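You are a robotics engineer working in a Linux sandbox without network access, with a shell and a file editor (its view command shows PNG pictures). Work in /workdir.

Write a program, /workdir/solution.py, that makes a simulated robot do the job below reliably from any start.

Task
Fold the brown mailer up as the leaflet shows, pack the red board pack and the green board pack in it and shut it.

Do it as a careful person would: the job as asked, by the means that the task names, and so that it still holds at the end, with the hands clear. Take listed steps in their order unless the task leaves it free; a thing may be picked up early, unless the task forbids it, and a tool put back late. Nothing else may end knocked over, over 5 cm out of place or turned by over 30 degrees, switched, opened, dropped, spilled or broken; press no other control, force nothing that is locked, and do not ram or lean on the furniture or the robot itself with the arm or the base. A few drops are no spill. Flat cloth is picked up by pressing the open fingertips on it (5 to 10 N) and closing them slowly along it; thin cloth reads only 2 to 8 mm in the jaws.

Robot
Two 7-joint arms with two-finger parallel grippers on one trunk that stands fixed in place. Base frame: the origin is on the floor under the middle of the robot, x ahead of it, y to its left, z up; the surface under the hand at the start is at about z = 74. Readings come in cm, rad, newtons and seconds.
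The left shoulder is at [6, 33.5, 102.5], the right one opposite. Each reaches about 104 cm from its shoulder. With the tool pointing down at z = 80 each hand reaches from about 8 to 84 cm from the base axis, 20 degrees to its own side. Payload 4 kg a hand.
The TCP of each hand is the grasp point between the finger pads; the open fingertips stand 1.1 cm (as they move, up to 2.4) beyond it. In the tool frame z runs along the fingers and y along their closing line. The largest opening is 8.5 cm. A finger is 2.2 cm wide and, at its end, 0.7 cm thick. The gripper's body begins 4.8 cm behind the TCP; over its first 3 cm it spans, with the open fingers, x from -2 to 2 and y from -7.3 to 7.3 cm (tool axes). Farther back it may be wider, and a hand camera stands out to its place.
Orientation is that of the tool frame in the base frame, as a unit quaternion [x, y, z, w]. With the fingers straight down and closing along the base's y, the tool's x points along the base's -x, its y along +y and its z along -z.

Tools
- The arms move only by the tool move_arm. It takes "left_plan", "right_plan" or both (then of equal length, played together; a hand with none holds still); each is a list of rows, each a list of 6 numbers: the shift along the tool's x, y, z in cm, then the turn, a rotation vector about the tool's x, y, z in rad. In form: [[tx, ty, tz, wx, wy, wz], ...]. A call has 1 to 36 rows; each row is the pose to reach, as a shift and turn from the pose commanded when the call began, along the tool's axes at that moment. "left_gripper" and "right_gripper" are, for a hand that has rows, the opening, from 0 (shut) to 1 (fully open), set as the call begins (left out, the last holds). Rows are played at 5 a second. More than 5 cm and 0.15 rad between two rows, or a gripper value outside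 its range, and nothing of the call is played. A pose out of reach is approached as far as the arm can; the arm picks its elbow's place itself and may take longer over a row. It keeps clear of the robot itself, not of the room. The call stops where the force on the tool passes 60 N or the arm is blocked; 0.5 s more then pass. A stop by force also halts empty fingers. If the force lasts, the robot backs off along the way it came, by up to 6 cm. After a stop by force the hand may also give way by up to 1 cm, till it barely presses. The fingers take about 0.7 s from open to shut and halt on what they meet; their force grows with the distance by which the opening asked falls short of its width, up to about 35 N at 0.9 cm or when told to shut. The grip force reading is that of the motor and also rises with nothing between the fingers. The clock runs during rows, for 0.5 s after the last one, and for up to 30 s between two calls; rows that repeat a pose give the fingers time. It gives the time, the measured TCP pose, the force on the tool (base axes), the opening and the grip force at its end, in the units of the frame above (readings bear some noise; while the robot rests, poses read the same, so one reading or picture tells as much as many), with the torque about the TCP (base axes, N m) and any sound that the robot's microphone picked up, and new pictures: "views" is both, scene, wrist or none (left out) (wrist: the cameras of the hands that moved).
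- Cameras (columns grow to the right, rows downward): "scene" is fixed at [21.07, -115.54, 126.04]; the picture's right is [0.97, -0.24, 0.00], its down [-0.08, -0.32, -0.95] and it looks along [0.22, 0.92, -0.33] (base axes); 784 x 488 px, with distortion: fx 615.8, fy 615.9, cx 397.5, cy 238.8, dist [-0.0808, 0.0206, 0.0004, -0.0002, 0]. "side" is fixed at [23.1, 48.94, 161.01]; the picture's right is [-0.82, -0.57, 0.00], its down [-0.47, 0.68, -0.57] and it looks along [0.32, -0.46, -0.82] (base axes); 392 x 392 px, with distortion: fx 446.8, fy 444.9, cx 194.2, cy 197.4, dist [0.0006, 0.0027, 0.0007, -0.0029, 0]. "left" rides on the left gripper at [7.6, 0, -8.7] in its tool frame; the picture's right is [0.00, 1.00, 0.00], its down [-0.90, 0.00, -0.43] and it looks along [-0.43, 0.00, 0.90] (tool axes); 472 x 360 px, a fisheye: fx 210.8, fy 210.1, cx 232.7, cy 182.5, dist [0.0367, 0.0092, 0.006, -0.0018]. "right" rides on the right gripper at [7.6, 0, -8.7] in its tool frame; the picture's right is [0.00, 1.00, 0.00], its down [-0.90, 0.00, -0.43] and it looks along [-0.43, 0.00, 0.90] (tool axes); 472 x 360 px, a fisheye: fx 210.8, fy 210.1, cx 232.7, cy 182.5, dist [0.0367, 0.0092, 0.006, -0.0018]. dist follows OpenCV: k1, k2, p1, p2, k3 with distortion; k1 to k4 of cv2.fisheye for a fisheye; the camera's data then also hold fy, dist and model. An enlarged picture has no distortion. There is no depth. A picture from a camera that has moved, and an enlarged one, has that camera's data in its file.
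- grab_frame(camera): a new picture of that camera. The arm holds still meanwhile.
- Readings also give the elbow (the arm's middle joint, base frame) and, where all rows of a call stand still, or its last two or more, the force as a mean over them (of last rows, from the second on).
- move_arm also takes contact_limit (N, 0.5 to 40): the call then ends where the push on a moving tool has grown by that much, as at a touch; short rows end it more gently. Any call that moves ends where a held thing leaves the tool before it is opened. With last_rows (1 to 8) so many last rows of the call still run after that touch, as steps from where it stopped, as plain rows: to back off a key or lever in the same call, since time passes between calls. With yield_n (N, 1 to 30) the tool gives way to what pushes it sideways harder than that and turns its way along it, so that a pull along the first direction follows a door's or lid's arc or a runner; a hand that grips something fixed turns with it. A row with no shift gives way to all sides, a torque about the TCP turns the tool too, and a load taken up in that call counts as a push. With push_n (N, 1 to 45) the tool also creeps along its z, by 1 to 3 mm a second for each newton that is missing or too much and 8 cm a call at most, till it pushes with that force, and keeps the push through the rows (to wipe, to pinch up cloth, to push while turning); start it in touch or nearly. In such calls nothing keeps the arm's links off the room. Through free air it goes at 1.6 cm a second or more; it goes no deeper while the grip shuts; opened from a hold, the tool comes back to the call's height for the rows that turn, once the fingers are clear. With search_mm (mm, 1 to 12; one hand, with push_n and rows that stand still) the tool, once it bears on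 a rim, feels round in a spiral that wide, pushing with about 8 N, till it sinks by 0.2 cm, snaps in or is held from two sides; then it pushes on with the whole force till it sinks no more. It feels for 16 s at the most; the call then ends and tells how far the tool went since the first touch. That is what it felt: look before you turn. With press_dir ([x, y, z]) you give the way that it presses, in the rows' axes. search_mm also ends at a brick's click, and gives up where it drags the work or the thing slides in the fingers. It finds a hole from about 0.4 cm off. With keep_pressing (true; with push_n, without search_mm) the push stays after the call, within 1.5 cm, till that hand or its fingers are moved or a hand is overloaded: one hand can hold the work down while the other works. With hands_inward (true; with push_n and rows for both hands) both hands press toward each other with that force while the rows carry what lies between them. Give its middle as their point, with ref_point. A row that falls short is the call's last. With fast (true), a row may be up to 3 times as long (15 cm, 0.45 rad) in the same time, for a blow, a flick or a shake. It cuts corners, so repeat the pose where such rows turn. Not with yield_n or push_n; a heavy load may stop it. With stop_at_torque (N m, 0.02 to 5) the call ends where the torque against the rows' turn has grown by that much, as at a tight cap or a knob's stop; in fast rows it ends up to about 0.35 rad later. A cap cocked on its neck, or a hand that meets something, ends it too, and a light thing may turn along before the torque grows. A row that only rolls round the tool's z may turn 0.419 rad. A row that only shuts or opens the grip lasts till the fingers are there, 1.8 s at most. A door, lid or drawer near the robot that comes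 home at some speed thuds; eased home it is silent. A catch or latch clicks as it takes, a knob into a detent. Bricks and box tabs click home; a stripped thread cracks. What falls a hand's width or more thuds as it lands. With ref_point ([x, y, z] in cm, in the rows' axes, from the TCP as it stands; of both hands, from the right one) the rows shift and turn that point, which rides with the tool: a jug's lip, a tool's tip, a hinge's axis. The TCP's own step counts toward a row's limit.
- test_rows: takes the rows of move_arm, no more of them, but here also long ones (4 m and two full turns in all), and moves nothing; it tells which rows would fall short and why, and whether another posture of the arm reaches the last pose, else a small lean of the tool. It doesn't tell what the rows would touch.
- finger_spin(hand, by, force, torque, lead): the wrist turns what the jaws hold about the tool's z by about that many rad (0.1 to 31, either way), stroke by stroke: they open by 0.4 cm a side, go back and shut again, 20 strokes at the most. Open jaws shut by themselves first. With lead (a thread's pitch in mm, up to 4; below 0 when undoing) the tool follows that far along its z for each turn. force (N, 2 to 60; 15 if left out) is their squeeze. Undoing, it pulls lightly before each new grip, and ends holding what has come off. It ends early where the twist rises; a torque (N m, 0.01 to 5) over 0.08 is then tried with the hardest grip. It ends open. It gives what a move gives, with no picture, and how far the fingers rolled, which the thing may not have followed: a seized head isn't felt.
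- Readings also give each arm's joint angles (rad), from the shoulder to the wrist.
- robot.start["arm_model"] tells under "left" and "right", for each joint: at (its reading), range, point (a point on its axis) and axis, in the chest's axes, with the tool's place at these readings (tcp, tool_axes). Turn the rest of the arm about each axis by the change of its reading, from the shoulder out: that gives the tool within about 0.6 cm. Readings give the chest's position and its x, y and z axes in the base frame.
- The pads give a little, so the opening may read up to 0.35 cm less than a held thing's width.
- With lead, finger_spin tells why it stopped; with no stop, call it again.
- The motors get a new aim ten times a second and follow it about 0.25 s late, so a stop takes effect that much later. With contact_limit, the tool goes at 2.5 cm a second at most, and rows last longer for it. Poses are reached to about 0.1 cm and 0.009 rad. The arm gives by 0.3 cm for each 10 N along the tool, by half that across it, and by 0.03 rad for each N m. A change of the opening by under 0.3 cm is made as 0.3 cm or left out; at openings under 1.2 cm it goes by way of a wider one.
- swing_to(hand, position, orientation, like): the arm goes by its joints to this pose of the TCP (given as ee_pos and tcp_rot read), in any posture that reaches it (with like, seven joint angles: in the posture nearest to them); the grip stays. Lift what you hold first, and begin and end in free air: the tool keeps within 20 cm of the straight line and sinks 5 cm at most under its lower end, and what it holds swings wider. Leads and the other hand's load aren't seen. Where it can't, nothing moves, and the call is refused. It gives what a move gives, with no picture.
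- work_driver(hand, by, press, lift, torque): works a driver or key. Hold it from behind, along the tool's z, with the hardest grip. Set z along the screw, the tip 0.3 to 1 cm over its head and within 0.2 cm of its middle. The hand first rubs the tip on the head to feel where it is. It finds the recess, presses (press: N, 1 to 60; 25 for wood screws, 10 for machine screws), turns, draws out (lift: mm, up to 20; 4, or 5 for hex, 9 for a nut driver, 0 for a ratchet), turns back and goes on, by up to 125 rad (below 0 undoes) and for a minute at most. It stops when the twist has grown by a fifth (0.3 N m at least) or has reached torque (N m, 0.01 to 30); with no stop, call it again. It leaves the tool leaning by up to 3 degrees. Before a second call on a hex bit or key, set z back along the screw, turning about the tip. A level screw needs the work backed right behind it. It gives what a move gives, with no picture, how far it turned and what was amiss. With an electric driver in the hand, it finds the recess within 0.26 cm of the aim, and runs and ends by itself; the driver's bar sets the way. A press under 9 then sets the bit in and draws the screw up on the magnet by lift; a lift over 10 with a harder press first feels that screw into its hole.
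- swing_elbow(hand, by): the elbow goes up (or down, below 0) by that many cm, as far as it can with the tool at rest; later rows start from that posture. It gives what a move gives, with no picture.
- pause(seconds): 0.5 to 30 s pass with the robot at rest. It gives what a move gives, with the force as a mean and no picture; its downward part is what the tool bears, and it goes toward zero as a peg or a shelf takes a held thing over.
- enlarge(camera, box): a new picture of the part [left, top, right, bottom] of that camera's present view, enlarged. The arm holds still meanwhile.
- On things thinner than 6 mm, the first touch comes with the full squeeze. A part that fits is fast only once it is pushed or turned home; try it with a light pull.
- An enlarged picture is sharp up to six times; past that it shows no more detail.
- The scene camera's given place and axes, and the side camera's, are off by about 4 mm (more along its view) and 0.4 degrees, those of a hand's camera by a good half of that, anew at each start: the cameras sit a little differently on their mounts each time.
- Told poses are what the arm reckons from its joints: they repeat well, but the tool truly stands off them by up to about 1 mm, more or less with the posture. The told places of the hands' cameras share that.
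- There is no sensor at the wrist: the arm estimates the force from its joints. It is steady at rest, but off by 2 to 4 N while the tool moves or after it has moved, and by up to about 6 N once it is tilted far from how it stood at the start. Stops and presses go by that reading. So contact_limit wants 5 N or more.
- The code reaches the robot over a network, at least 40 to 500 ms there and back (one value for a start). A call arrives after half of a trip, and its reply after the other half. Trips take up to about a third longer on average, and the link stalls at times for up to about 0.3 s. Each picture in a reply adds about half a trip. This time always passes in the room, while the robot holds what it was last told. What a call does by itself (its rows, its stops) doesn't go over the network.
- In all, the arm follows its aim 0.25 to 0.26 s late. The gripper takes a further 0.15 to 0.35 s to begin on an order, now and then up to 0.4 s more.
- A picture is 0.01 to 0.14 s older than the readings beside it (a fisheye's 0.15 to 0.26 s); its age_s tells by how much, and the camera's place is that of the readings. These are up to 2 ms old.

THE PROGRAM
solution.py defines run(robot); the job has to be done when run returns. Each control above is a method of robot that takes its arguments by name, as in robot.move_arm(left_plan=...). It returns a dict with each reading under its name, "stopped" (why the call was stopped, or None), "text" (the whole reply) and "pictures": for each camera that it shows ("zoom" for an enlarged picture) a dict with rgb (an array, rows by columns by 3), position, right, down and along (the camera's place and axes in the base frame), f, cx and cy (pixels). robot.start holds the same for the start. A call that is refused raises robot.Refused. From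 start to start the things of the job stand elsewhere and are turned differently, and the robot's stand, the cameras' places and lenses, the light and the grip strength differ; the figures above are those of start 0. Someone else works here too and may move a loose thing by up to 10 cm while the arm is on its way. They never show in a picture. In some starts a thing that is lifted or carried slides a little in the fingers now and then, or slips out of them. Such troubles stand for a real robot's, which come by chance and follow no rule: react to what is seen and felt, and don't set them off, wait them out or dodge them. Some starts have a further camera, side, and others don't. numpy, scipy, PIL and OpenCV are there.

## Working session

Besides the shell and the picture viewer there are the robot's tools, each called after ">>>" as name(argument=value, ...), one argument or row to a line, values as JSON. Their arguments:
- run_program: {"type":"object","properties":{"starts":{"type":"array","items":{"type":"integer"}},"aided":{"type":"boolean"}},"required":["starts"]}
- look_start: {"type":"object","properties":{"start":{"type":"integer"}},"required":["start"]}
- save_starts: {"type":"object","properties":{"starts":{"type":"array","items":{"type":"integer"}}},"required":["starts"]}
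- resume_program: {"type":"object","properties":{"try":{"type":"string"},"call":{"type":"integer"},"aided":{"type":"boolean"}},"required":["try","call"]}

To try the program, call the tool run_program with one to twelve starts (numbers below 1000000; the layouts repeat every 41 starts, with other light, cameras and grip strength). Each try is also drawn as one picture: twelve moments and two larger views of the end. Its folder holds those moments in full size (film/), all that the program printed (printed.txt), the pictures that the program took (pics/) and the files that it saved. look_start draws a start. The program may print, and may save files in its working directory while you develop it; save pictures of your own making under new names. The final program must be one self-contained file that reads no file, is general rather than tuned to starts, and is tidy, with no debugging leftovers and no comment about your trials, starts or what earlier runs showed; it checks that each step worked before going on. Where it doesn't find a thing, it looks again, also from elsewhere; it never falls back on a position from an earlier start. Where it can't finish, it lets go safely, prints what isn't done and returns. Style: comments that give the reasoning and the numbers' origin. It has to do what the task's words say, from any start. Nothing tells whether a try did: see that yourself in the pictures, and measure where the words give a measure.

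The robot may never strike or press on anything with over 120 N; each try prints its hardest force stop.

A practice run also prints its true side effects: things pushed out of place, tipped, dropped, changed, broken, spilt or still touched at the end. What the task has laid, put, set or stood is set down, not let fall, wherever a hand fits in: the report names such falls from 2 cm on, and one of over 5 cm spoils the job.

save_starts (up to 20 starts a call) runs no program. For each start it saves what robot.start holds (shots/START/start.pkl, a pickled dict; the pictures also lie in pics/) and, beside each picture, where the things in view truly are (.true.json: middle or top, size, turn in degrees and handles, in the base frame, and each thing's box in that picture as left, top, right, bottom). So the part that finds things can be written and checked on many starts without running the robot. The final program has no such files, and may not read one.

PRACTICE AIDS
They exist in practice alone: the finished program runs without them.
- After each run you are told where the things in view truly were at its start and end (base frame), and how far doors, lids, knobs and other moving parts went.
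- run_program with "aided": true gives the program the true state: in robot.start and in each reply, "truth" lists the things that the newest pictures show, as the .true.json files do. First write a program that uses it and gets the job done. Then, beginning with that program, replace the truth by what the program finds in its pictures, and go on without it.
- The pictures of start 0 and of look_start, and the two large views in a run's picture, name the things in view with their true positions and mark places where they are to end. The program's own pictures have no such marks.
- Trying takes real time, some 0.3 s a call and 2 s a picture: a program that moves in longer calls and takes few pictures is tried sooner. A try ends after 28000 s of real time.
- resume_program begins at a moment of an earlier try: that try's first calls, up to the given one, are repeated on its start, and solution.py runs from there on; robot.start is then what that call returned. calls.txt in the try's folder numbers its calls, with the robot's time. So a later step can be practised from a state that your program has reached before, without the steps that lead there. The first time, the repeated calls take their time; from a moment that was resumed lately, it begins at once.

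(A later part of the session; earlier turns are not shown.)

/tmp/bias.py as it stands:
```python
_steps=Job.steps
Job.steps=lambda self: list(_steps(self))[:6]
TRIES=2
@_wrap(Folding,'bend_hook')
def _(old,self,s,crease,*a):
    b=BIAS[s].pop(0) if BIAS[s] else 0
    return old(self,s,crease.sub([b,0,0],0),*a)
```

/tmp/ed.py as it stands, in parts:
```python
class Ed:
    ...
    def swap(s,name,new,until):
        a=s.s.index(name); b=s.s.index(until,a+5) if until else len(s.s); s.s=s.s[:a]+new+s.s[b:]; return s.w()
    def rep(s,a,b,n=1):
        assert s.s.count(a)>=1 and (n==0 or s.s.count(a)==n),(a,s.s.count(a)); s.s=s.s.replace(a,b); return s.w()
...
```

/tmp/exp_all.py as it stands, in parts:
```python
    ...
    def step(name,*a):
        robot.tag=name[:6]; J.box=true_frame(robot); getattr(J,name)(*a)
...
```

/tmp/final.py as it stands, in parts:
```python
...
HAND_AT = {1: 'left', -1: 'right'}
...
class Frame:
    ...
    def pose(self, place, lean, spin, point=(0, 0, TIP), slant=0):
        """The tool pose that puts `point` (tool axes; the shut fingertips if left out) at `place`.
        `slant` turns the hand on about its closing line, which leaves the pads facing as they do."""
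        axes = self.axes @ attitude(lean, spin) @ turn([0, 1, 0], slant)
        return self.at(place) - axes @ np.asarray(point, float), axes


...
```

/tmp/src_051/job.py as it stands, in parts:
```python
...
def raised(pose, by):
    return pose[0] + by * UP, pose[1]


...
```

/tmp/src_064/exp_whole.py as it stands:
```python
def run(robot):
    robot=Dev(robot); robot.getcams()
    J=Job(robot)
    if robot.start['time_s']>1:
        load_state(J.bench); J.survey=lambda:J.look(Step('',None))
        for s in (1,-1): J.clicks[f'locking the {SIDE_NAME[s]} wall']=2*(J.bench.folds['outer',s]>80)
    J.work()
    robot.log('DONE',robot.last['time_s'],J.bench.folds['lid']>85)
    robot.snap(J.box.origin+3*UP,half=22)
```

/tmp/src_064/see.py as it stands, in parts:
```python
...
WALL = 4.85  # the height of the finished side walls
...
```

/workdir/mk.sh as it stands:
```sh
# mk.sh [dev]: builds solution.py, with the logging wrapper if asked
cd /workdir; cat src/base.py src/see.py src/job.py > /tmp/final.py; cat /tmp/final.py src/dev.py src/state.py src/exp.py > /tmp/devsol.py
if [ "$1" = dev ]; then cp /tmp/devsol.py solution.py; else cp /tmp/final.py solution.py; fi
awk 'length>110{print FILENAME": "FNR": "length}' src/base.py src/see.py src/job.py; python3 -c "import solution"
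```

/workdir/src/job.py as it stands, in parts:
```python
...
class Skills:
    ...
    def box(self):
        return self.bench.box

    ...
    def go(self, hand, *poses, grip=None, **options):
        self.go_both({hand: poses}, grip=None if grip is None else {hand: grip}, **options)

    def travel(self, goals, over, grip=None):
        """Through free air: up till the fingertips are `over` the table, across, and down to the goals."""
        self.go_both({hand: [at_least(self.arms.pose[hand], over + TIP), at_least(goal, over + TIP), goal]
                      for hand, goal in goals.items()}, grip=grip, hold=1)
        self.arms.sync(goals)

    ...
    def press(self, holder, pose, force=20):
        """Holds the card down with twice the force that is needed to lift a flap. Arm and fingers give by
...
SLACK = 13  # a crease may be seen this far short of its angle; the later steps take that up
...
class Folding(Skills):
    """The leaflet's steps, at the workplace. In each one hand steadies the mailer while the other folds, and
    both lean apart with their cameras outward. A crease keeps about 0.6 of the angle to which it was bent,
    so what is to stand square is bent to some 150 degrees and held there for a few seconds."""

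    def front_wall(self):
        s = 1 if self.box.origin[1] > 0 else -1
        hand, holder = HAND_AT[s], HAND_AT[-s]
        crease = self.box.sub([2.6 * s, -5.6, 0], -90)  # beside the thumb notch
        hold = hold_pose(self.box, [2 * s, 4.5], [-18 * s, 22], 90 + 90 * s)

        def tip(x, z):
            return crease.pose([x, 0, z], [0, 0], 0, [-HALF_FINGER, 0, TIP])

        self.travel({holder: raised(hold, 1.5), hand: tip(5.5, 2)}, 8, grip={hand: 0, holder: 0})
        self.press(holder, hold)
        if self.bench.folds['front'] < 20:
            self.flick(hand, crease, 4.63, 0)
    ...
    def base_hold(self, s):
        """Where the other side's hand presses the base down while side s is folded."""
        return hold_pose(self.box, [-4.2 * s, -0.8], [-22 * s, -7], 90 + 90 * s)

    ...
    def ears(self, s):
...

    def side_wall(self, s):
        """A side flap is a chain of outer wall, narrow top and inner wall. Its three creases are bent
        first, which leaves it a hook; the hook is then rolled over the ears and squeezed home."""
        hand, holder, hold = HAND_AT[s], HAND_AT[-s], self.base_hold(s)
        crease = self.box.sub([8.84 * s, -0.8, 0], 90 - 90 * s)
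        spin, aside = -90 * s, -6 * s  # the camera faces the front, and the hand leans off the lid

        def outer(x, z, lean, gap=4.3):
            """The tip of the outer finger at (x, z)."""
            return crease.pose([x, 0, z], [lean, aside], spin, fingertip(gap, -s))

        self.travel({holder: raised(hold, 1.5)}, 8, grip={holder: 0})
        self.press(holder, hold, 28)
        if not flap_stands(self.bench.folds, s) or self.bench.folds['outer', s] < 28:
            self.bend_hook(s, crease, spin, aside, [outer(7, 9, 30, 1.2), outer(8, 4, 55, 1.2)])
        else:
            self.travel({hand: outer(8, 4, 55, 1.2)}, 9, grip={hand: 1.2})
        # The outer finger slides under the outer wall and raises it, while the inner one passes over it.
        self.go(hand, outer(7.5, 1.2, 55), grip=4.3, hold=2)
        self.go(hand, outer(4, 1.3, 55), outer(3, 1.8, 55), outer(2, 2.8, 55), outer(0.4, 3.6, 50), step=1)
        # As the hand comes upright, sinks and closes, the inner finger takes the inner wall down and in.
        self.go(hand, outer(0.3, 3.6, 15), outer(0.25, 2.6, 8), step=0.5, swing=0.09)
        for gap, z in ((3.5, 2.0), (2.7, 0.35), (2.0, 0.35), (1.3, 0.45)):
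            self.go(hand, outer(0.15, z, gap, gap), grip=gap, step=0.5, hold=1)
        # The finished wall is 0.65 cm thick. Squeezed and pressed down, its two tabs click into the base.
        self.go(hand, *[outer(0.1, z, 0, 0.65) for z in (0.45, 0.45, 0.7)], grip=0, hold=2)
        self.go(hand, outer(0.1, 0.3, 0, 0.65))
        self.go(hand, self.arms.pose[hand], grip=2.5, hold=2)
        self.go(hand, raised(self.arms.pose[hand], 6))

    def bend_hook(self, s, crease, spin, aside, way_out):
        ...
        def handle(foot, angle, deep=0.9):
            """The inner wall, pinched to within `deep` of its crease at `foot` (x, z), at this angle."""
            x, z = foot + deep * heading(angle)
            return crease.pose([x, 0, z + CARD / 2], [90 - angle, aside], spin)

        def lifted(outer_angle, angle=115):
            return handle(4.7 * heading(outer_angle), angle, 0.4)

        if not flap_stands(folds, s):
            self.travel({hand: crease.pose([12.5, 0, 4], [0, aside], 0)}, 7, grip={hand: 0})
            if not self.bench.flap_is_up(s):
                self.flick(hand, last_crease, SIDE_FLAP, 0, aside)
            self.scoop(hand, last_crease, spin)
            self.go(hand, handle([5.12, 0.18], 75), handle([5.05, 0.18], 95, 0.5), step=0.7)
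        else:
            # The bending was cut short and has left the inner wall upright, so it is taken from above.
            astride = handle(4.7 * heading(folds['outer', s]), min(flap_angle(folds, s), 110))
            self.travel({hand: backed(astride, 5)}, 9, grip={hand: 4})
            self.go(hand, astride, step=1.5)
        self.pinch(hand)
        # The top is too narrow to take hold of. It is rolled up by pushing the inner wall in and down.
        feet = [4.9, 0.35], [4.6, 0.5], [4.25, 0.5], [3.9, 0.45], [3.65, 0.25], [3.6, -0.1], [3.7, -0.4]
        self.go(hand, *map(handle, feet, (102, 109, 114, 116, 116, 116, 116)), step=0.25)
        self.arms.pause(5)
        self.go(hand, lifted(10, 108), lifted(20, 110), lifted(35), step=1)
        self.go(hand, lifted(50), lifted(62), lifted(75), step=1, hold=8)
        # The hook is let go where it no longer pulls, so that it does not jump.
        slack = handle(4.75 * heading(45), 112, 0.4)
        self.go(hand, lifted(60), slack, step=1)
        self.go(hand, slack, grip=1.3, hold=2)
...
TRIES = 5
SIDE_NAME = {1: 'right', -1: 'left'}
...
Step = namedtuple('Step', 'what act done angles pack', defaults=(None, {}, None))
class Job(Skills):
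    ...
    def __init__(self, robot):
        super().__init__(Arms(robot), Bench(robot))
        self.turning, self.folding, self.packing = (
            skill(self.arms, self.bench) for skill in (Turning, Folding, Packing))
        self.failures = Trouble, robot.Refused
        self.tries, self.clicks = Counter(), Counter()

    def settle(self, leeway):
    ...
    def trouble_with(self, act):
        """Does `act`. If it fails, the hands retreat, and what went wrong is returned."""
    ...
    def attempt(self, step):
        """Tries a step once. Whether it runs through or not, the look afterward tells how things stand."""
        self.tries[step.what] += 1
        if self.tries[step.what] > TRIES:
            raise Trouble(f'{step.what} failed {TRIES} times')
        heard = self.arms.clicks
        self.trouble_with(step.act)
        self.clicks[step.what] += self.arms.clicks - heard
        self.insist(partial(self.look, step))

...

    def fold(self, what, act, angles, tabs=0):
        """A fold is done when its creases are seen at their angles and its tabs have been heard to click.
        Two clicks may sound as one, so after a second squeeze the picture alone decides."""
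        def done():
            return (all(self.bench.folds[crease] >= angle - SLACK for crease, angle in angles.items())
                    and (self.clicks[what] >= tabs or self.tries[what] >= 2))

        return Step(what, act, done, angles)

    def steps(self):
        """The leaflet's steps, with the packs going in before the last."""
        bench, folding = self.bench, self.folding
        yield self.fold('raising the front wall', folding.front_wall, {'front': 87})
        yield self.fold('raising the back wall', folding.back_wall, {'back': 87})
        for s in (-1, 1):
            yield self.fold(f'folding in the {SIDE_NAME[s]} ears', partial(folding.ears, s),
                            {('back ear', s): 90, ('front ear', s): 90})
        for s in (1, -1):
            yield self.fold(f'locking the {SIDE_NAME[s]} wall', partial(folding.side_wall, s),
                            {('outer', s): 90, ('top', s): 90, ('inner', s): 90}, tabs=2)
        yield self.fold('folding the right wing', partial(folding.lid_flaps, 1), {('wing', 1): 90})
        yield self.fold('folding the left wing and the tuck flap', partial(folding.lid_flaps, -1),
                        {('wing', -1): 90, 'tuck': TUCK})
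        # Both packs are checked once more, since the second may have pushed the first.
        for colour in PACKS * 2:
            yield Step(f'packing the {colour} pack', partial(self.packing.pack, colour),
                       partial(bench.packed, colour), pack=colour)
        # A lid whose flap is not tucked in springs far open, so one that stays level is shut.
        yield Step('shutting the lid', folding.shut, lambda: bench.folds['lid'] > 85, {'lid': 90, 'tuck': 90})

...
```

```bash
cd /workdir && PYTHONPATH=. python3 - <<'E'
from ed import Ed
e=Ed('job.py')
e.rep("""            self.go(hand, handle([5.12, 0.18], 75), handle([5.05, 0.18], 95, 0.5), step=0.7)
""","""            # The hand sinks till the inner fingertip stands on the outer wall.
            self.go(hand, handle([5.12, 0.18], 75), handle([5.05, 0.18], 90, 0.5), step=0.7)
""")
e.rep("""        # The top is too narrow to take hold of. It is rolled up by pushing the inner wall in and down.
""","""        # The top is too narrow to take hold of. As the hand leans in, the inner fingertip levers it up, and a
        # push of some 15 N, first inward and then down, rolls it on past square.
""")
e.rep('''    def side_wall(self, s):
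        """A side flap is a chain''','''    def side_wall(self, s):
        if self.bench.folds['outer', s] < 90 - SLACK:
            self.close_wall(s)
        else:
            self.seat_wall(s)

    def seat_wall(self, s):
        """The top of a closed wall may spring back enough to keep the tabs short of home. The fingertips
        then push on its inner edge, right over them."""
        hand = HAND_AT[s]
        top = self.box.pose([8.45 * s, -0.8, WALL], [-5 * s, -6], -90)
        self.travel({hand: raised(top, 1.5)}, 8, grip={hand: 0})
        self.press(hand, top, 24)
        self.go(hand, raised(top, 5), step=1.5)

    def close_wall(self, s):
        """A side flap is a chain''')
e.rep("""        self.tries, self.clicks = Counter(), Counter()
""","""        self.tries = Counter()
""")
e.rep("""        heard = self.arms.clicks
        self.trouble_with(step.act)
        self.clicks[step.what] += self.arms.clicks - heard
""","""        self.trouble_with(step.act)
""")
e.swap("    def fold(self, what, act, angles, tabs=0):",'''    def fold(self, what, act, angles, tabs=0):
        """A fold is done when its creases are seen at their angles and, all told, so many tabs have been
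        heard to click. A click may go unheard, so after the last push the picture alone decides."""
        def done():
            return (all(self.bench.folds[crease] >= angle - SLACK for crease, angle in angles.items())
                    and (self.arms.clicks >= tabs or self.tries[what] == TRIES))

        return Step(what, act, done, angles)

''',"    def steps(self):")
e.rep("""        for s in (1, -1):
            yield self.fold(f'locking the""","""        for s, tabs in ((1, 2), (-1, 4)):
            yield self.fold(f'locking the""")
e.rep("('inner', s): 90}, tabs=2)","('inner', s): 90}, tabs)")
Ed('exp_whole.py').rep("""        for s in (1,-1): J.clicks[f'locking the {SIDE_NAME[s]} wall']=2*(J.bench.folds['outer',s]>80)
""","""        J.arms.clicks=sum(2*(J.bench.folds['outer',s]>80) for s in (1,-1))-globals().get('UNHEARD',0)
""")
E
grep -n "def match_mailer" -A42 src/see.py
./inj "$(cat /tmp/bias.py)
TRIES=3
BIAS={1:[0.32],-1:[-0.32]}"
```

```text
287:def match_mailer(views, start, folds):
288-    """From this guess on, the mailer's place and crease angles that suit the views, led by their quality."""
289-    p = fit(views, 'card', partial(placed, mailer_shape(folds)), start, [2, 2, 6], reaches=(16, 12, 8, 5))[0]
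290-    folds = dict(folds)
291-    creases = [name for name in PANELS if name != 'base' and name not in EARS]
292-
293-    def overlap(change):
294-        name, angle = change
295-        loops = placed(mailer_shape({**folds, name: angle}), p)
296-        pixels = sum((view.cover(loops) * view.sign('card')).sum() for view in views)
297-        return pixels - 1.5 * abs(angle - folds[name])
298-
299-    def outlines(q):
300-        return placed(mailer_shape({**folds, **dict(zip(creases, q[3:]))}), q)
301-
302-    # A panel far from its guess is beyond the edges' reach, so each crease is first tried at all angles.
303-    for _ in range(5):
304-        name, angle = max(itertools.product(creases, range(0, 101, 15)), key=overlap)
305-        if overlap((name, angle)) < overlap((name, folds[name])) + 20:
306-            break
307-        folds[name] = angle
308-    leeway = [1, 1, 3] + [1 if abs(folds[name]) < 5 else 4 for name in creases]
309-    p, quality = fit(views, 'card', outlines, [*p, *map(folds.get, creases)], leeway, reaches=(8, 6, 4, 3, 3))
310-    folds.update(zip(creases, p[3:]))
311-    for ear in EARS:
312-        if folds[PANELS[ear][0]] > 60 and not flap_stands(folds, ear[1]):
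313-            across = next(view for view in views if SIDE[view.hand] != ear[1])
314-            folds[ear] = ear_angle(across, p, folds, ear)
315-    return quality, on_table(p), folds
316-
317-
318-def ear_angle(view, p, folds, ear):
319-    """An ear stands in front of other card, so it shows only by its shade: upright card gets less than
320-    two thirds of the light of card that lies flat."""
321-    def cover(names, angle):
322-        loops = dict(zip(PANELS, placed(mailer_shape({**folds, ear: angle}), p)))
323-        return (view.cover([loops[name] for name in names]) > 0) & (view.sign('card') > 0)
324-
325-    light = view.rgb[..., 0] / np.percentile(view.rgb[cover(PANELS, 0), 0], 90)
326-    shade = np.clip(0.68 - light, -0.15, 0.15) * ~cover(('front', 'back', 'lid', ('wing', ear[1])), 0)
327-    return max(range(-12, 101, 4), key=lambda angle: shade[cover([ear], angle)].sum())
328-
329-
```

>>> resume_program(
  try="070_start4112",
  call=183,
  aided=true,
)

```text
start 4112: the program ran to its end; ended at 611 s after 95 calls; force stops 0; side effects: none; picture: runs/077_start4112/film.png
truly, at the start (base frame, cm): brown mailer middle [60.6, -3.6, 74.1], turned -80.0 degrees; red board pack middle [61.6, 29.8, 75.0], turned -24.0 degrees; brown mailer inside top [61.0, -3.5, 74.2], turned -80.0 degrees; green board pack middle [69.3, -29.8, 75.0], turned 99.0 degrees; brown mailer left inner wall middle [57.9, 12.5, 74.1], turned to 0.0 degrees (shut 90.0, open 0.0); brown mailer left wall top middle [58.4, 10.0, 74.1], turned to 0.0 degrees (shut 90.0, open 0.0); brown mailer left outer wall middle [58.8, 7.5, 74.1], turned to -0.0 degrees (shut 90.0, open 0.0); brown mailer left front ear middle [51.1, 6.0, 74.1], turned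 to -0.0 degrees (shut 90.0, open 0.0); brown mailer left back ear middle [66.5, 8.6, 74.1], turned to 0.0 degrees (shut 90.0, open 0.0); brown mailer right front ear middle [54.8, -15.7, 74.1], turned to -0.0 degrees (shut 90.0, open 0.0); brown mailer right wall top middle [62.9, -17.1, 74.1], turned to 0.0 degrees (shut 90.0, open 0.0); brown mailer right outer wall middle [62.5, -14.6, 74.1], turned to -0.0 degrees (shut 90.0, open 0.0); brown mailer right inner wall middle [63.3, -19.6, 74.1], turned to 0.0 degrees (shut 90.0, open 0.0); brown mailer front wall middle [52.8, -4.9, 74.1], turned to 0.0 degrees (shut 90.0, open 0.0); brown mailer left lid wing middle [74.9, 8.7, 74.1], turned to 0.0 degrees (shut 90.0, open 0.0); brown mailer back wall middle [68.5, -2.2, 74.1], turned to -0.0 degrees (shut 90.0, open 0.0)
truly, at the end (base frame, cm): brown mailer middle [54.5, 0.9, 74.1], turned 92.0 degrees; red board pack middle [63.5, 30.5, 75.0], turned -23.0 degrees; brown mailer inside top [54.1, 0.9, 74.2], turned 92.0 degrees; green board pack middle [64.0, -32.0, 75.0], turned 99.0 degrees; brown mailer right lid wing middle [48.5, 10.4, 84.6], turned to 0.3 degrees (shut 90.0, open 0.0); brown mailer left lid wing middle [49.1, -9.0, 84.6], turned to 0.1 degrees (shut 90.0, open 0.0); brown mailer right wall top middle [54.3, 9.5, 78.8], turned to 90.2 degrees (shut 90.0, open 0.0); brown mailer tuck flap middle [48.8, 0.7, 91.8], turned to 0.7 degrees (shut 90.0, open 0.0); brown mailer left wall top middle [54.7, -7.7, 78.8], turned to 91.6 degrees (shut 90.0, open 0.0); brown mailer right back ear middle [51.1, 9.4, 76.3], turned to 89.5 degrees (shut 90.0, open 0.0); brown mailer right outer wall middle [54.3, 9.7, 76.5], turned to 89.4 degrees (shut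 90.0, open 0.0); brown mailer right inner wall middle [54.3, 9.2, 76.5], turned to 88.9 degrees (shut 90.0, open 0.0); brown mailer right front ear middle [57.5, 9.6, 76.3], turned to 89.5 degrees (shut 90.0, open 0.0); brown mailer left back ear middle [51.5, -7.8, 76.3], turned to 89.5 degrees (shut 90.0, open 0.0); brown mailer left outer wall middle [54.8, -8.0, 76.5], turned to 89.5 degrees (shut 90.0, open 0.0); brown mailer left inner wall middle [54.7, -7.5, 76.5], turned to 89.0 degrees (shut 90.0, open 0.0)
truly, parts that move: brown mailer left inner wall turns from 90 (shut) to 0 (open) degrees: 0 at the start, -34.6 to 89.1 on the way, 89 at the end; brown mailer left wall top turns from 90 (shut) to 0 (open) degrees: 0 at the start, 0 to 137.2 on the way, 91.6 at the end; brown mailer left outer wall turns from 90 (shut) to 0 (open) degrees: -0 at the start, -0 to 90.5 on the way, 89.5 at the end; brown mailer left front ear turns from 90 (shut) to 0 (open) degrees: -0 at the start, -0 to 95 on the way, 89.5 at the end; brown mailer left back ear turns from 90 (shut) to 0 (open) degrees: 0 at the start, 0 to 90 on the way, 89.5 at the end; brown mailer right front ear turns from 90 (shut) to 0 (open) degrees: -0 at the start, -0 to 95.2 on the way, 89.5 at the end; brown mailer right wall top turns from 90 (shut) to 0 (open) degrees: 0 at the start, 0 to 92.9 on the way, 90.2 at the end; brown mailer right outer wall turns from 90 (shut) to 0 (open) degrees: -0 at the start, -0.2 to 90.5 on the way, 89.4 at the end
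The mailer is folded, holds both packs and is shut.
```

```bash
cd /workdir && ./lg - x side | cut -c1-150 | grep -v "^[0-9]* [LR]:\[[0-9.,-]*\] $" | tail -n +9; python3 /tmp/hook.py | tail -2;  grep SEEN $(ls -d runs/* | tail -1)/log.txt
```

```text
18 L:f[-2,11,7] 
19 L:[54.6,20.0,77.7]f[-2,12,0] rt8 ri9 
20 L:[54.6,19.1,79.4]f[-3,17,9] rt5 ri36 
21 L:[54.6,21.6,78.8]f[0,2,0] rt0 ri15 
22 L:[54.4,21.9,81.0]o3.99 
24 L:[54.4,17.6,77.3] rt2 ri18 
25 L:[54.4,16.9,77.2]o1.23 R:[54.9,-3.3,76.7] ro3 rt10 ri34 
26 L:[54.7,15.0,77.2] ro5 rt13 ri59 
27 L:[54.7,14.7,77.2]f[3,-3,-1]o0.21 rt11 ri74 
28 L:[54.7,13.1,77.5]f[-7,14,18] R:[54.9,-3.3,76.8] rfe93 ro8 rt77 ri32 
29 paus L:[54.8,13.0,77.5] [54.2,0.7] y91 F90 rfe95 rt93 ri16 
30 L:[54.8,12.6,79.2]f[2,1,-2] F88 rfe88 ro30 rt45 ri40 
31 L:[54.8,10.1,81.3] ro68 rt33 ri14 
32 L:[54.8,12.2,80.0] ro40 rt45 ri28 
33 L:o1.29 ro34 ri30 
34 L:[54.7,19.4,80.0] R:[54.9,-3.2,76.8] 
35 L:[54.7,17.7,78.1]f[-1,0,0]o4.29 R:[54.9,-3.3,76.8] 
36 L:[54.8,10.4,80.6]f[2,2,-1] R:f[-1,-3,24] rbe88 ro81 rt51 ri38 
37 L:[54.8,8.1,79.0] ro83 rt70 ri53 
38 L:[54.7,8.2,78.4]o3.6 R:[55.0,-3.2,76.8] ro86 rt76 ri61 
39 L:[54.8,8.5,76.8]o2.73 ro88 rt86 ri70 
40 L:[54.8,8.9,76.8]o2.04 rt89 ri76 
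41 L:[54.8,9.2,76.8]o1.35 rbe90 rfe90 ro90 rt73 ri105 
42 L:[54.8,9.4,76.9]f[5,-2,-2]o0.63 rt75 
43 L:[54.8,9.4,76.8]f[1,-1,4] 
44 L:[54.8,9.5,76.7]f[1,3,1]o2.52 rt77 ri102 
51 SIDE1 L:[55.0,9.2,82.7]o0.0 
52 L:[54.9,9.0,81.4]f[-1,2,7] [54.3,0.8] y92 rt89 ri90 heard: click, click
53 L:[54.9,9.0,81.3]f[-6,2,21] rt92 
55 L:[55.0,9.1,86.3]f[1,1,0] [54.3,0.9] y92 
61 SIDE-1 L:[54.7,5.3,78.1]o0.0 
62 L:[54.8,5.1,76.8]f[-1,2,5] 
63 L:[54.9,5.1,76.8]f[-8,6,25] rt90 
65 R:[55.8,-20.0,80.5]o0.0 
66 R:[55.7,-19.4,81.0]o3.99 
67 R:[55.6,-17.4,77.4]f[4,1,3] 
68 R:[55.5,-15.0,77.3] lt2 li30 
69 R:[55.5,-14.3,77.2]f[5,0,0]o1.2 lo8 lt7 li40 
70 R:[55.7,-12.5,77.2]f[0,-2,0] lt14 li69 
71 R:[55.7,-12.9,77.1]f[2,-6,0]o0.21 lo4 lt30 li56 
72 L:[55.0,5.1,76.8]f[-5,5,24] R:[55.6,-10.9,77.6]f[-8,-21,23] [54.4,0.9] y92 lfe95 lo14 lt136 li-33 
73 paus L:[55.0,5.2,76.8] R:[55.7,-10.9,77.6] li-35 
74 R:[55.7,-10.4,79.4]f[4,-5,-2] lfe88 lo36 lt90 li-11 
75 R:[55.6,-7.5,81.2] lo77 lt54 li-16 
76 R:[55.7,-9.8,80.2] lo48 lt80 
77 R:[55.6,-9.8,80.1]f[-2,-1,-2]o1.29 lo40 li-4 
78 L:[55.0,5.1,76.8] R:[55.8,-17.3,79.8]f[4,1,2] [54.5,0.9] y92 
79 R:[55.9,-15.8,78.2]o4.29 
80 R:[55.6,-8.4,80.6]f[4,0,-1] lbe89 lo86 li4 
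81 R:[55.5,-6.2,79.1] lo88 lt100 li14 
82 R:[55.6,-6.3,78.5]f[2,-2,2]o3.57 lfe90 lo90 lt103 li26 
83 R:[55.5,-6.7,76.8]f[2,-1,5]o2.64 li50 
84 L:[55.1,5.1,76.8] R:[55.5,-7.0,76.8]o2.07 lt101 li61 
85 R:[55.6,-7.3,76.9]f[1,-1,-2]o1.32 lt90 li89 heard: click, click
86 R:[55.6,-7.6,76.9]o0.63 B89 lt92 
87 R:f[3,-4,2] 
88 R:f[1,-1,-1]o2.52 
077_start4112 1 x5.18 z3.18 d2.58 f-3,-1 g23 5/11/74 | x3.46 z3.46 d2.62 f13,18 g23 8/77/32 7/93/16 | 34/45/30 2 89.4/90.2/88.9
077_start4112 -1 x4.98 z3.11 d2.41 f6,-0 g23 4/30/56 | x2.91 z3.59 d2.36 f20,22 g22 14/136/-33 14/137/-35 | 40/80/-4 2 89.5/91.6/89.0
SEEN 7 q0.97 [-0.07, 0.14] -0.2 front82/88 back87/0
SEEN 50 q0.97 [-0.1, 0.17] 0.1 front82/88 top+:90/77 inner+:90/102
SEEN 60 q0.94 [-0.11, 0.14] -0.0 front82/88
SEEN 94 q0.94 [-0.17, 0.1] -0.1 
```

```bash
cd /workdir && PYTHONPATH=. python3 - <<'E'
from ed import Ed
e=Ed('job.py')
e.rep("[4.25, 0.5], [3.9, 0.45], [3.65, 0.25], [3.6, -0.1], [3.7, -0.4]","[4.2, 0.5], [3.8, 0.45], [3.55, 0.25], [3.5, -0.1], [3.6, -0.4]")
e.rep('''    def side_wall(self, s):
        if self.bench.folds['outer', s] < 90 - SLACK:
            self.close_wall(s)
        else:
            self.seat_wall(s)
''','''    def side_wall(self, s):
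        """Does what the wall needs next. One that has sprung open twice is bent at the wrong crease."""
        if self.bench.folds['outer', s] >= 90 - SLACK:
            self.seat_wall(s)
        elif self.squeezes[s] < 2:
            self.close_wall(s)
        else:
            self.open_wall(s)

    def open_wall(self, s):
        """Pushes the flap's free edge back out about the wall's foot, so that it can be bent afresh. The
        fingertips start inside the box, just above the ears."""
        hand, holder, hold = HAND_AT[s], HAND_AT[-s], self.base_hold(s)
        arc = [self.box.pose([u * s, -0.8, z], [5 * s, -6], -90)
               for u, z in ((6, 5.2), (9.5, 5.2), (11.5, 4.3), (13, 3.3), (14.5, 2.8))]
        self.travel({holder: raised(hold, 1.5)}, 8, grip={holder: 0})
        self.press(holder, hold)
        self.travel({hand: arc[0]}, 9, grip={hand: 0})
        self.go(hand, *arc[1:], step=1, hold=15)
        self.go(hand, arc[2], raised(arc[1], 4), step=1.5)
        self.squeezes[s] = 0
''')
e.rep("""        self.go(hand, outer(0.1, 0.3, 0, 0.65))
""","""        self.go(hand, outer(0.1, 0.3, 0, 0.65))
        self.squeezes[s] += 1
""")
e.rep('''held there for a few seconds."""

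''','''held there for a few seconds."""

    def __init__(self, arms, bench):
        super().__init__(arms, bench)
        self.squeezes = Counter()  # how often each side wall has been squeezed shut

''')
E
tail -2 runs/075_start4112/calls.txt; ./st runs/075_start4112/state074.pkl
./inj "$(cat /tmp/bias.py)
Job.steps=lambda self: list(_steps(self))[:5]
TRIES=3
@_wrap(Folding,'__init__')
def _(old,self,*a): old(self,*a); self.squeezes[1]=2
BIAS={1:[],-1:[]}"
```

```text
257 558.2 s move_arm
258 558.5 s enlarge
```

>>> resume_program(
  try="075_start4112",
  call=257,
  aided=true,
)

```text
start 4112: the program ran to its end; ended at 667 s after 50 calls; force stops 0; side effects: none; picture: runs/078_start4112/film.png
truly, at the start (base frame, cm): brown mailer middle [60.6, -3.6, 74.1], turned -80.0 degrees; red board pack middle [61.6, 29.8, 75.0], turned -24.0 degrees; brown mailer inside top [61.0, -3.5, 74.2], turned -80.0 degrees; green board pack middle [69.3, -29.8, 75.0], turned 99.0 degrees; brown mailer left inner wall middle [57.9, 12.5, 74.1], turned to 0.0 degrees (shut 90.0, open 0.0); brown mailer left wall top middle [58.4, 10.0, 74.1], turned to 0.0 degrees (shut 90.0, open 0.0); brown mailer left outer wall middle [58.8, 7.5, 74.1], turned to -0.0 degrees (shut 90.0, open 0.0); brown mailer left front ear middle [51.1, 6.0, 74.1], turned to -0.0 degrees (shut 90.0, open 0.0); brown mailer left back ear middle [66.5, 8.6, 74.1], turned to 0.0 degrees (shut 90.0, open 0.0); brown mailer right front ear middle [54.8, -15.7, 74.1], turned to -0.0 degrees (shut 90.0, open 0.0); brown mailer right wall top middle [62.9, -17.1, 74.1], turned to 0.0 degrees (shut 90.0, open 0.0); brown mailer right outer wall middle [62.5, -14.6, 74.1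], turned to -0.0 degrees (shut 90.0, open 0.0); brown mailer right inner wall middle [63.3, -19.6, 74.1], turned to 0.0 degrees (shut 90.0, open 0.0); brown mailer front wall middle [52.8, -4.9, 74.1], turned to 0.0 degrees (shut 90.0, open 0.0); brown mailer left lid wing middle [74.9, 8.7, 74.1], turned to 0.0 degrees (shut 90.0, open 0.0); brown mailer back wall middle [68.5, -2.2, 74.1], turned to -0.0 degrees (shut 90.0, open 0.0)
truly, at the end (base frame, cm): brown mailer middle [54.6, 1.1, 74.1], turned 91.0 degrees; red board pack middle [63.5, 30.5, 75.0], turned -23.0 degrees; brown mailer inside top [54.2, 1.1, 74.2], turned 91.0 degrees; green board pack middle [64.0, -32.0, 75.0], turned 99.0 degrees; brown mailer right lid wing middle [48.3, 10.7, 84.5], turned to 0.3 degrees (shut 90.0, open 0.0); brown mailer left lid wing middle [48.7, -8.8, 84.5], turned to 0.0 degrees (shut 90.0, open 0.0); brown mailer right wall top middle [54.4, 9.7, 78.8], turned to 88.9 degrees (shut 90.0, open 0.0); brown mailer left inner wall middle [55.0, -15.0, 75.2], turned to 27.2 degrees (shut 90.0, open 0.0); brown mailer tuck flap middle [48.1, 1.0, 91.8], turned to 0.7 degrees (shut 90.0, open 0.0); brown mailer right back ear middle [51.1, 9.6, 76.4], turned to 89.5 degrees (shut 90.0, open 0.0); brown mailer right outer wall middle [54.4, 9.9, 76.5], turned to 89.4 degrees (shut 90.0, open 0.0); brown mailer right inner wall middle [54.4, 9.4, 76.5], turned to 90.2 degrees (shut 90.0, open 0.0); brown mailer left wall top middle [54.9, -12.7, 74.1], turned to 0.9 degrees (shut 90.0, open 0.0); brown mailer right front ear middle [57.7, 9.8, 76.4], turned to 89.5 degrees (shut 90.0, open 0.0); brown mailer left back ear middle [51.5, -7.7, 76.4], turned to 86.6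 degrees (shut 90.0, open 0.0); brown mailer left outer wall middle [54.9, -10.1, 74.1], turned to 0.1 degrees (shut 90.0, open 0.0)
truly, parts that move: brown mailer left inner wall turns from 90 (shut) to 0 (open) degrees: 0 at the start, 0 to 27.4 on the way, 27.2 at the end; brown mailer left wall top turns from 90 (shut) to 0 (open) degrees: 0 at the start, 0 to 1.1 on the way, 0.9 at the end; brown mailer left outer wall turns from 90 (shut) to 0 (open) degrees: -0 at the start, -0 to 0.1 on the way, 0.1 at the end; brown mailer left front ear turns from 90 (shut) to 0 (open) degrees: -0 at the start, -0 to 88.4 on the way, 88.2 at the end; brown mailer left back ear turns from 90 (shut) to 0 (open) degrees: 0 at the start, 0 to 86.7 on the way, 86.6 at the end; brown mailer right front ear turns from 90 (shut) to 0 (open) degrees: -0 at the start, -0 to 100.1 on the way, 89.5 at the end; brown mailer right wall top turns from 90 (shut) to 0 (open) degrees: 0 at the start, 0 to 136.5 on the way, 88.9 at the end; brown mailer right outer wall turns from 90 (shut) to 0 (open) degrees: -0 at the start, -0.2 to 90.4 on the way, 89.4 at the end
The mailer is folded, holds both packs and is shut.
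```

```bash
cd /workdir && ./lg - x side | cut -c1-150 | grep -v "^[0-9]* [LR]:\[[0-9.,-]*\] $";  grep SEEN $(ls -d runs/* | tail -1)/log.txt
```

```text
8 SIDE1 R:[55.1,-2.8,78.4]f[2,2,0]o0.0 B86 
9 L:[50.0,26.0,96.4] R:[55.2,-2.8,76.8]f[2,1,3] 
10 R:f[-3,-1,19] 
12 L:[55.0,7.4,81.6]o0.0 
13 L:[55.0,16.0,79.3] R:[55.3,-2.7,76.8] ro6 rt6 ri38 
14 L:[55.1,11.0,85.6] ro20 rt17 ri54 
20 SIDE1 L:[50.0,25.9,96.4] R:[55.1,-3.0,78.3]f[2,1,2]o0.0 
21 L:[49.9,25.9,96.4] R:[55.3,-3.0,76.8]f[1,0,8] 
22 R:[55.3,-3.0,76.7]f[-4,-3,25] 
24 L:[55.7,14.1,83.9]f[-1,1,-2]o4.05 [54.5,1.0] y91 
25 L:[55.2,14.2,79.0] R:[55.3,-2.9,76.7] 
26 L:[55.1,14.5,79.1]f[0,4,1]o0.21 rt21 ri51 
27 L:[55.2,12.9,77.6]f[-7,15,18] rfe99 ro5 rt127 ri-16 
28 paus L:[55.2,12.8,77.6] R:[55.4,-2.9,76.7] F90 rt136 ri-26 
29 L:[55.2,12.7,79.4]f[4,2,1] F88 rfe88 ro26 rt78 ri12 
30 L:[55.3,10.2,81.4]f[2,5,3] ro65 ri-27 
31 L:[55.2,12.2,80.1]f[2,2,1] ro37 rt84 ri-8 
32 L:[55.2,12.3,80.1]f[-2,0,-1]o1.29 ro29 rt80 ri-2 
33 L:[55.0,19.6,79.9] [54.6,1.0] y91 rt78 
34 L:[55.1,18.1,78.2]o4.29 
35 L:[55.3,10.7,80.7]f[1,2,0] rbe88 ro81 ri11 
36 L:[55.3,8.4,79.2] ro84 rt81 ri39 
37 L:[55.3,8.5,78.5]o3.51 ro87 rt88 ri46 
38 L:[55.2,8.9,76.8]o2.73 ro89 rt100 ri55 
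39 L:[55.2,9.1,76.8]f[-1,-1,-1]o2.07 ri62 
40 L:[55.2,9.3,77.0]f[-1,-3,2]o1.47 [54.6,1.1] y91 rt84 ri85 
41 L:[55.2,9.7,77.1]f[2,-1,-3]o0.63 R:f[-1,-1,23] rbe90 rfe90 rt77 ri104 
42 L:f[0,-1,5] 
43 L:f[2,2,-1]o2.52 rt89 ri90 heard: click, click
SEEN 7 q0.93 [-0.14, 0.23] 0.1 front82/88 back87/0 top+:86/28 inner+:90/70
SEEN 19 q0.97 [-0.03, 0.09] -0.1 front82/88 top+:-0/17 inner+:72/54
SEEN 49 q0.94 [-0.11, 0.13] 0.1 front82/88
```

```bash
cd /workdir && ./mk.sh && wc -l solution.py && python3 -m pyflakes solution.py 2>&1 | head; diff /tmp/solution_064.py solution.py; cp solution.py /tmp/solution_079.py; cp -r src /tmp/src_079; python3 -c "print([(s,s%41) for s in (8212,8213,8229,8230,8221,8237,8201,8202,8203,8204,8206,8207)])"; ls runs | grep -c start82
```

```text
1702 solution.py
python3.13: No module named pyflakes
1067a1068,1071
>     def __init__(self, arms, bench):
>         super().__init__(arms, bench)
>         self.squeezes = Counter()  # how often each side wall has been squeezed shut
> 
1154a1159,1189
>         """Does what the wall needs next. One that has sprung open twice is bent at the wrong crease."""
>         if self.bench.folds['outer', s] >= 90 - SLACK:
>             self.seat_wall(s)
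>         elif self.squeezes[s] < 2:
>             self.close_wall(s)
>         else:
>             self.open_wall(s)
> 
>     def open_wall(self, s):
>         """Pushes the flap's free edge back out about the wall's foot, so that it can be bent afresh. The
>         fingertips start inside the box, just above the ears."""
>         hand, holder, hold = HAND_AT[s], HAND_AT[-s], self.base_hold(s)
>         arc = [self.box.pose([u * s, -0.8, z], [5 * s, -6], -90)
>                for u, z in ((6, 5.2), (9.5, 5.2), (11.5, 4.3), (13, 3.3), (14.5, 2.8))]
>         self.travel({holder: raised(hold, 1.5)}, 8, grip={holder: 0})
>         self.press(holder, hold)
>         self.travel({hand: arc[0]}, 9, grip={hand: 0})
>         self.go(hand, *arc[1:], step=1, hold=15)
>         self.go(hand, arc[2], raised(arc[1], 4), step=1.5)
>         self.squeezes[s] = 0
> 
>     def seat_wall(self, s):
>         """The top of a closed wall may spring back enough to keep the tabs short of home. The fingertips
>         then push on its inner edge, right over them."""
>         hand = HAND_AT[s]
>         top = self.box.pose([8.45 * s, -0.8, WALL], [-5 * s, -6], -90)
>         self.travel({hand: raised(top, 1.5)}, 8, grip={hand: 0})
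>         self.press(hand, top, 24)
>         self.go(hand, raised(top, 5), step=1.5)
> 
>     def close_wall(self, s):
1180a1216
>         self.squeezes[s] += 1
1201c1237,1238
<             self.go(hand, *[handle([5.12, 0.18], angle) for angle in (75, 95)], step=0.7)
---
>             # The hand sinks till the inner fingertip stands on the outer wall.
>             self.go(hand, handle([5.12, 0.18], 75), handle([5.05, 0.18], 90, 0.5), step=0.7)
1208,1210c1245,1248
<         # The top is too narrow to take hold of. It is rolled up by pushing the inner wall in and down.
<         feet = [4.9, 0.35], [4.6, 0.5], [4.3, 0.5], [4.05, 0.45], [3.85, 0.2], [3.8, -0.1], [3.85, -0.4]
<         self.go(hand, *map(handle, feet, (100, 104, 108, 111, 114, 116, 116)))
---
>         # The top is too narrow to take hold of. As the hand leans in, the inner fingertip levers it up, and a
>         # push of some 15 N, first inward and then down, rolls it on past square.
>         feet = [4.9, 0.35], [4.6, 0.5], [4.2, 0.5], [3.8, 0.45], [3.55, 0.25], [3.5, -0.1], [3.6, -0.4]
>         self.go(hand, *map(handle, feet, (102, 109, 114, 116, 116, 116, 116)), step=0.25)
1505c1543
<         self.tries, self.clicks = Counter(), Counter()
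---
>         self.tries = Counter()
1596d1633
<         heard = self.arms.clicks
1598d1634
<         self.clicks[step.what] += self.arms.clicks - heard
1619,1620c1655,1656
<         """A fold is done when its creases are seen at their angles and its tabs have been heard to click.
<         Two clicks may sound as one, so after a second squeeze the picture alone decides."""
---
>         """A fold is done when its creases are seen at their angles and, all told, so many tabs have been
>         heard to click. A click may go unheard, so after the last push the picture alone decides."""
1623c1659
<                     and (self.clicks[what] >= tabs or self.tries[what] >= 2))
---
>                     and (self.arms.clicks >= tabs or self.tries[what] == TRIES))
1635c1671
<         for s in (1, -1):
---
>         for s, tabs in ((1, 2), (-1, 4)):
1637c1673
<                             {('outer', s): 90, ('top', s): 90, ('inner', s): 90}, tabs=2)
---
>                             {('outer', s): 90, ('top', s): 90, ('inner', s): 90}, tabs)
[(8212, 12), (8213, 13), (8229, 29), (8230, 30), (8221, 21), (8237, 37), (8201, 1), (8202, 2), (8203, 3), (8204, 4), (8206, 6), (8207, 7)]
0
```

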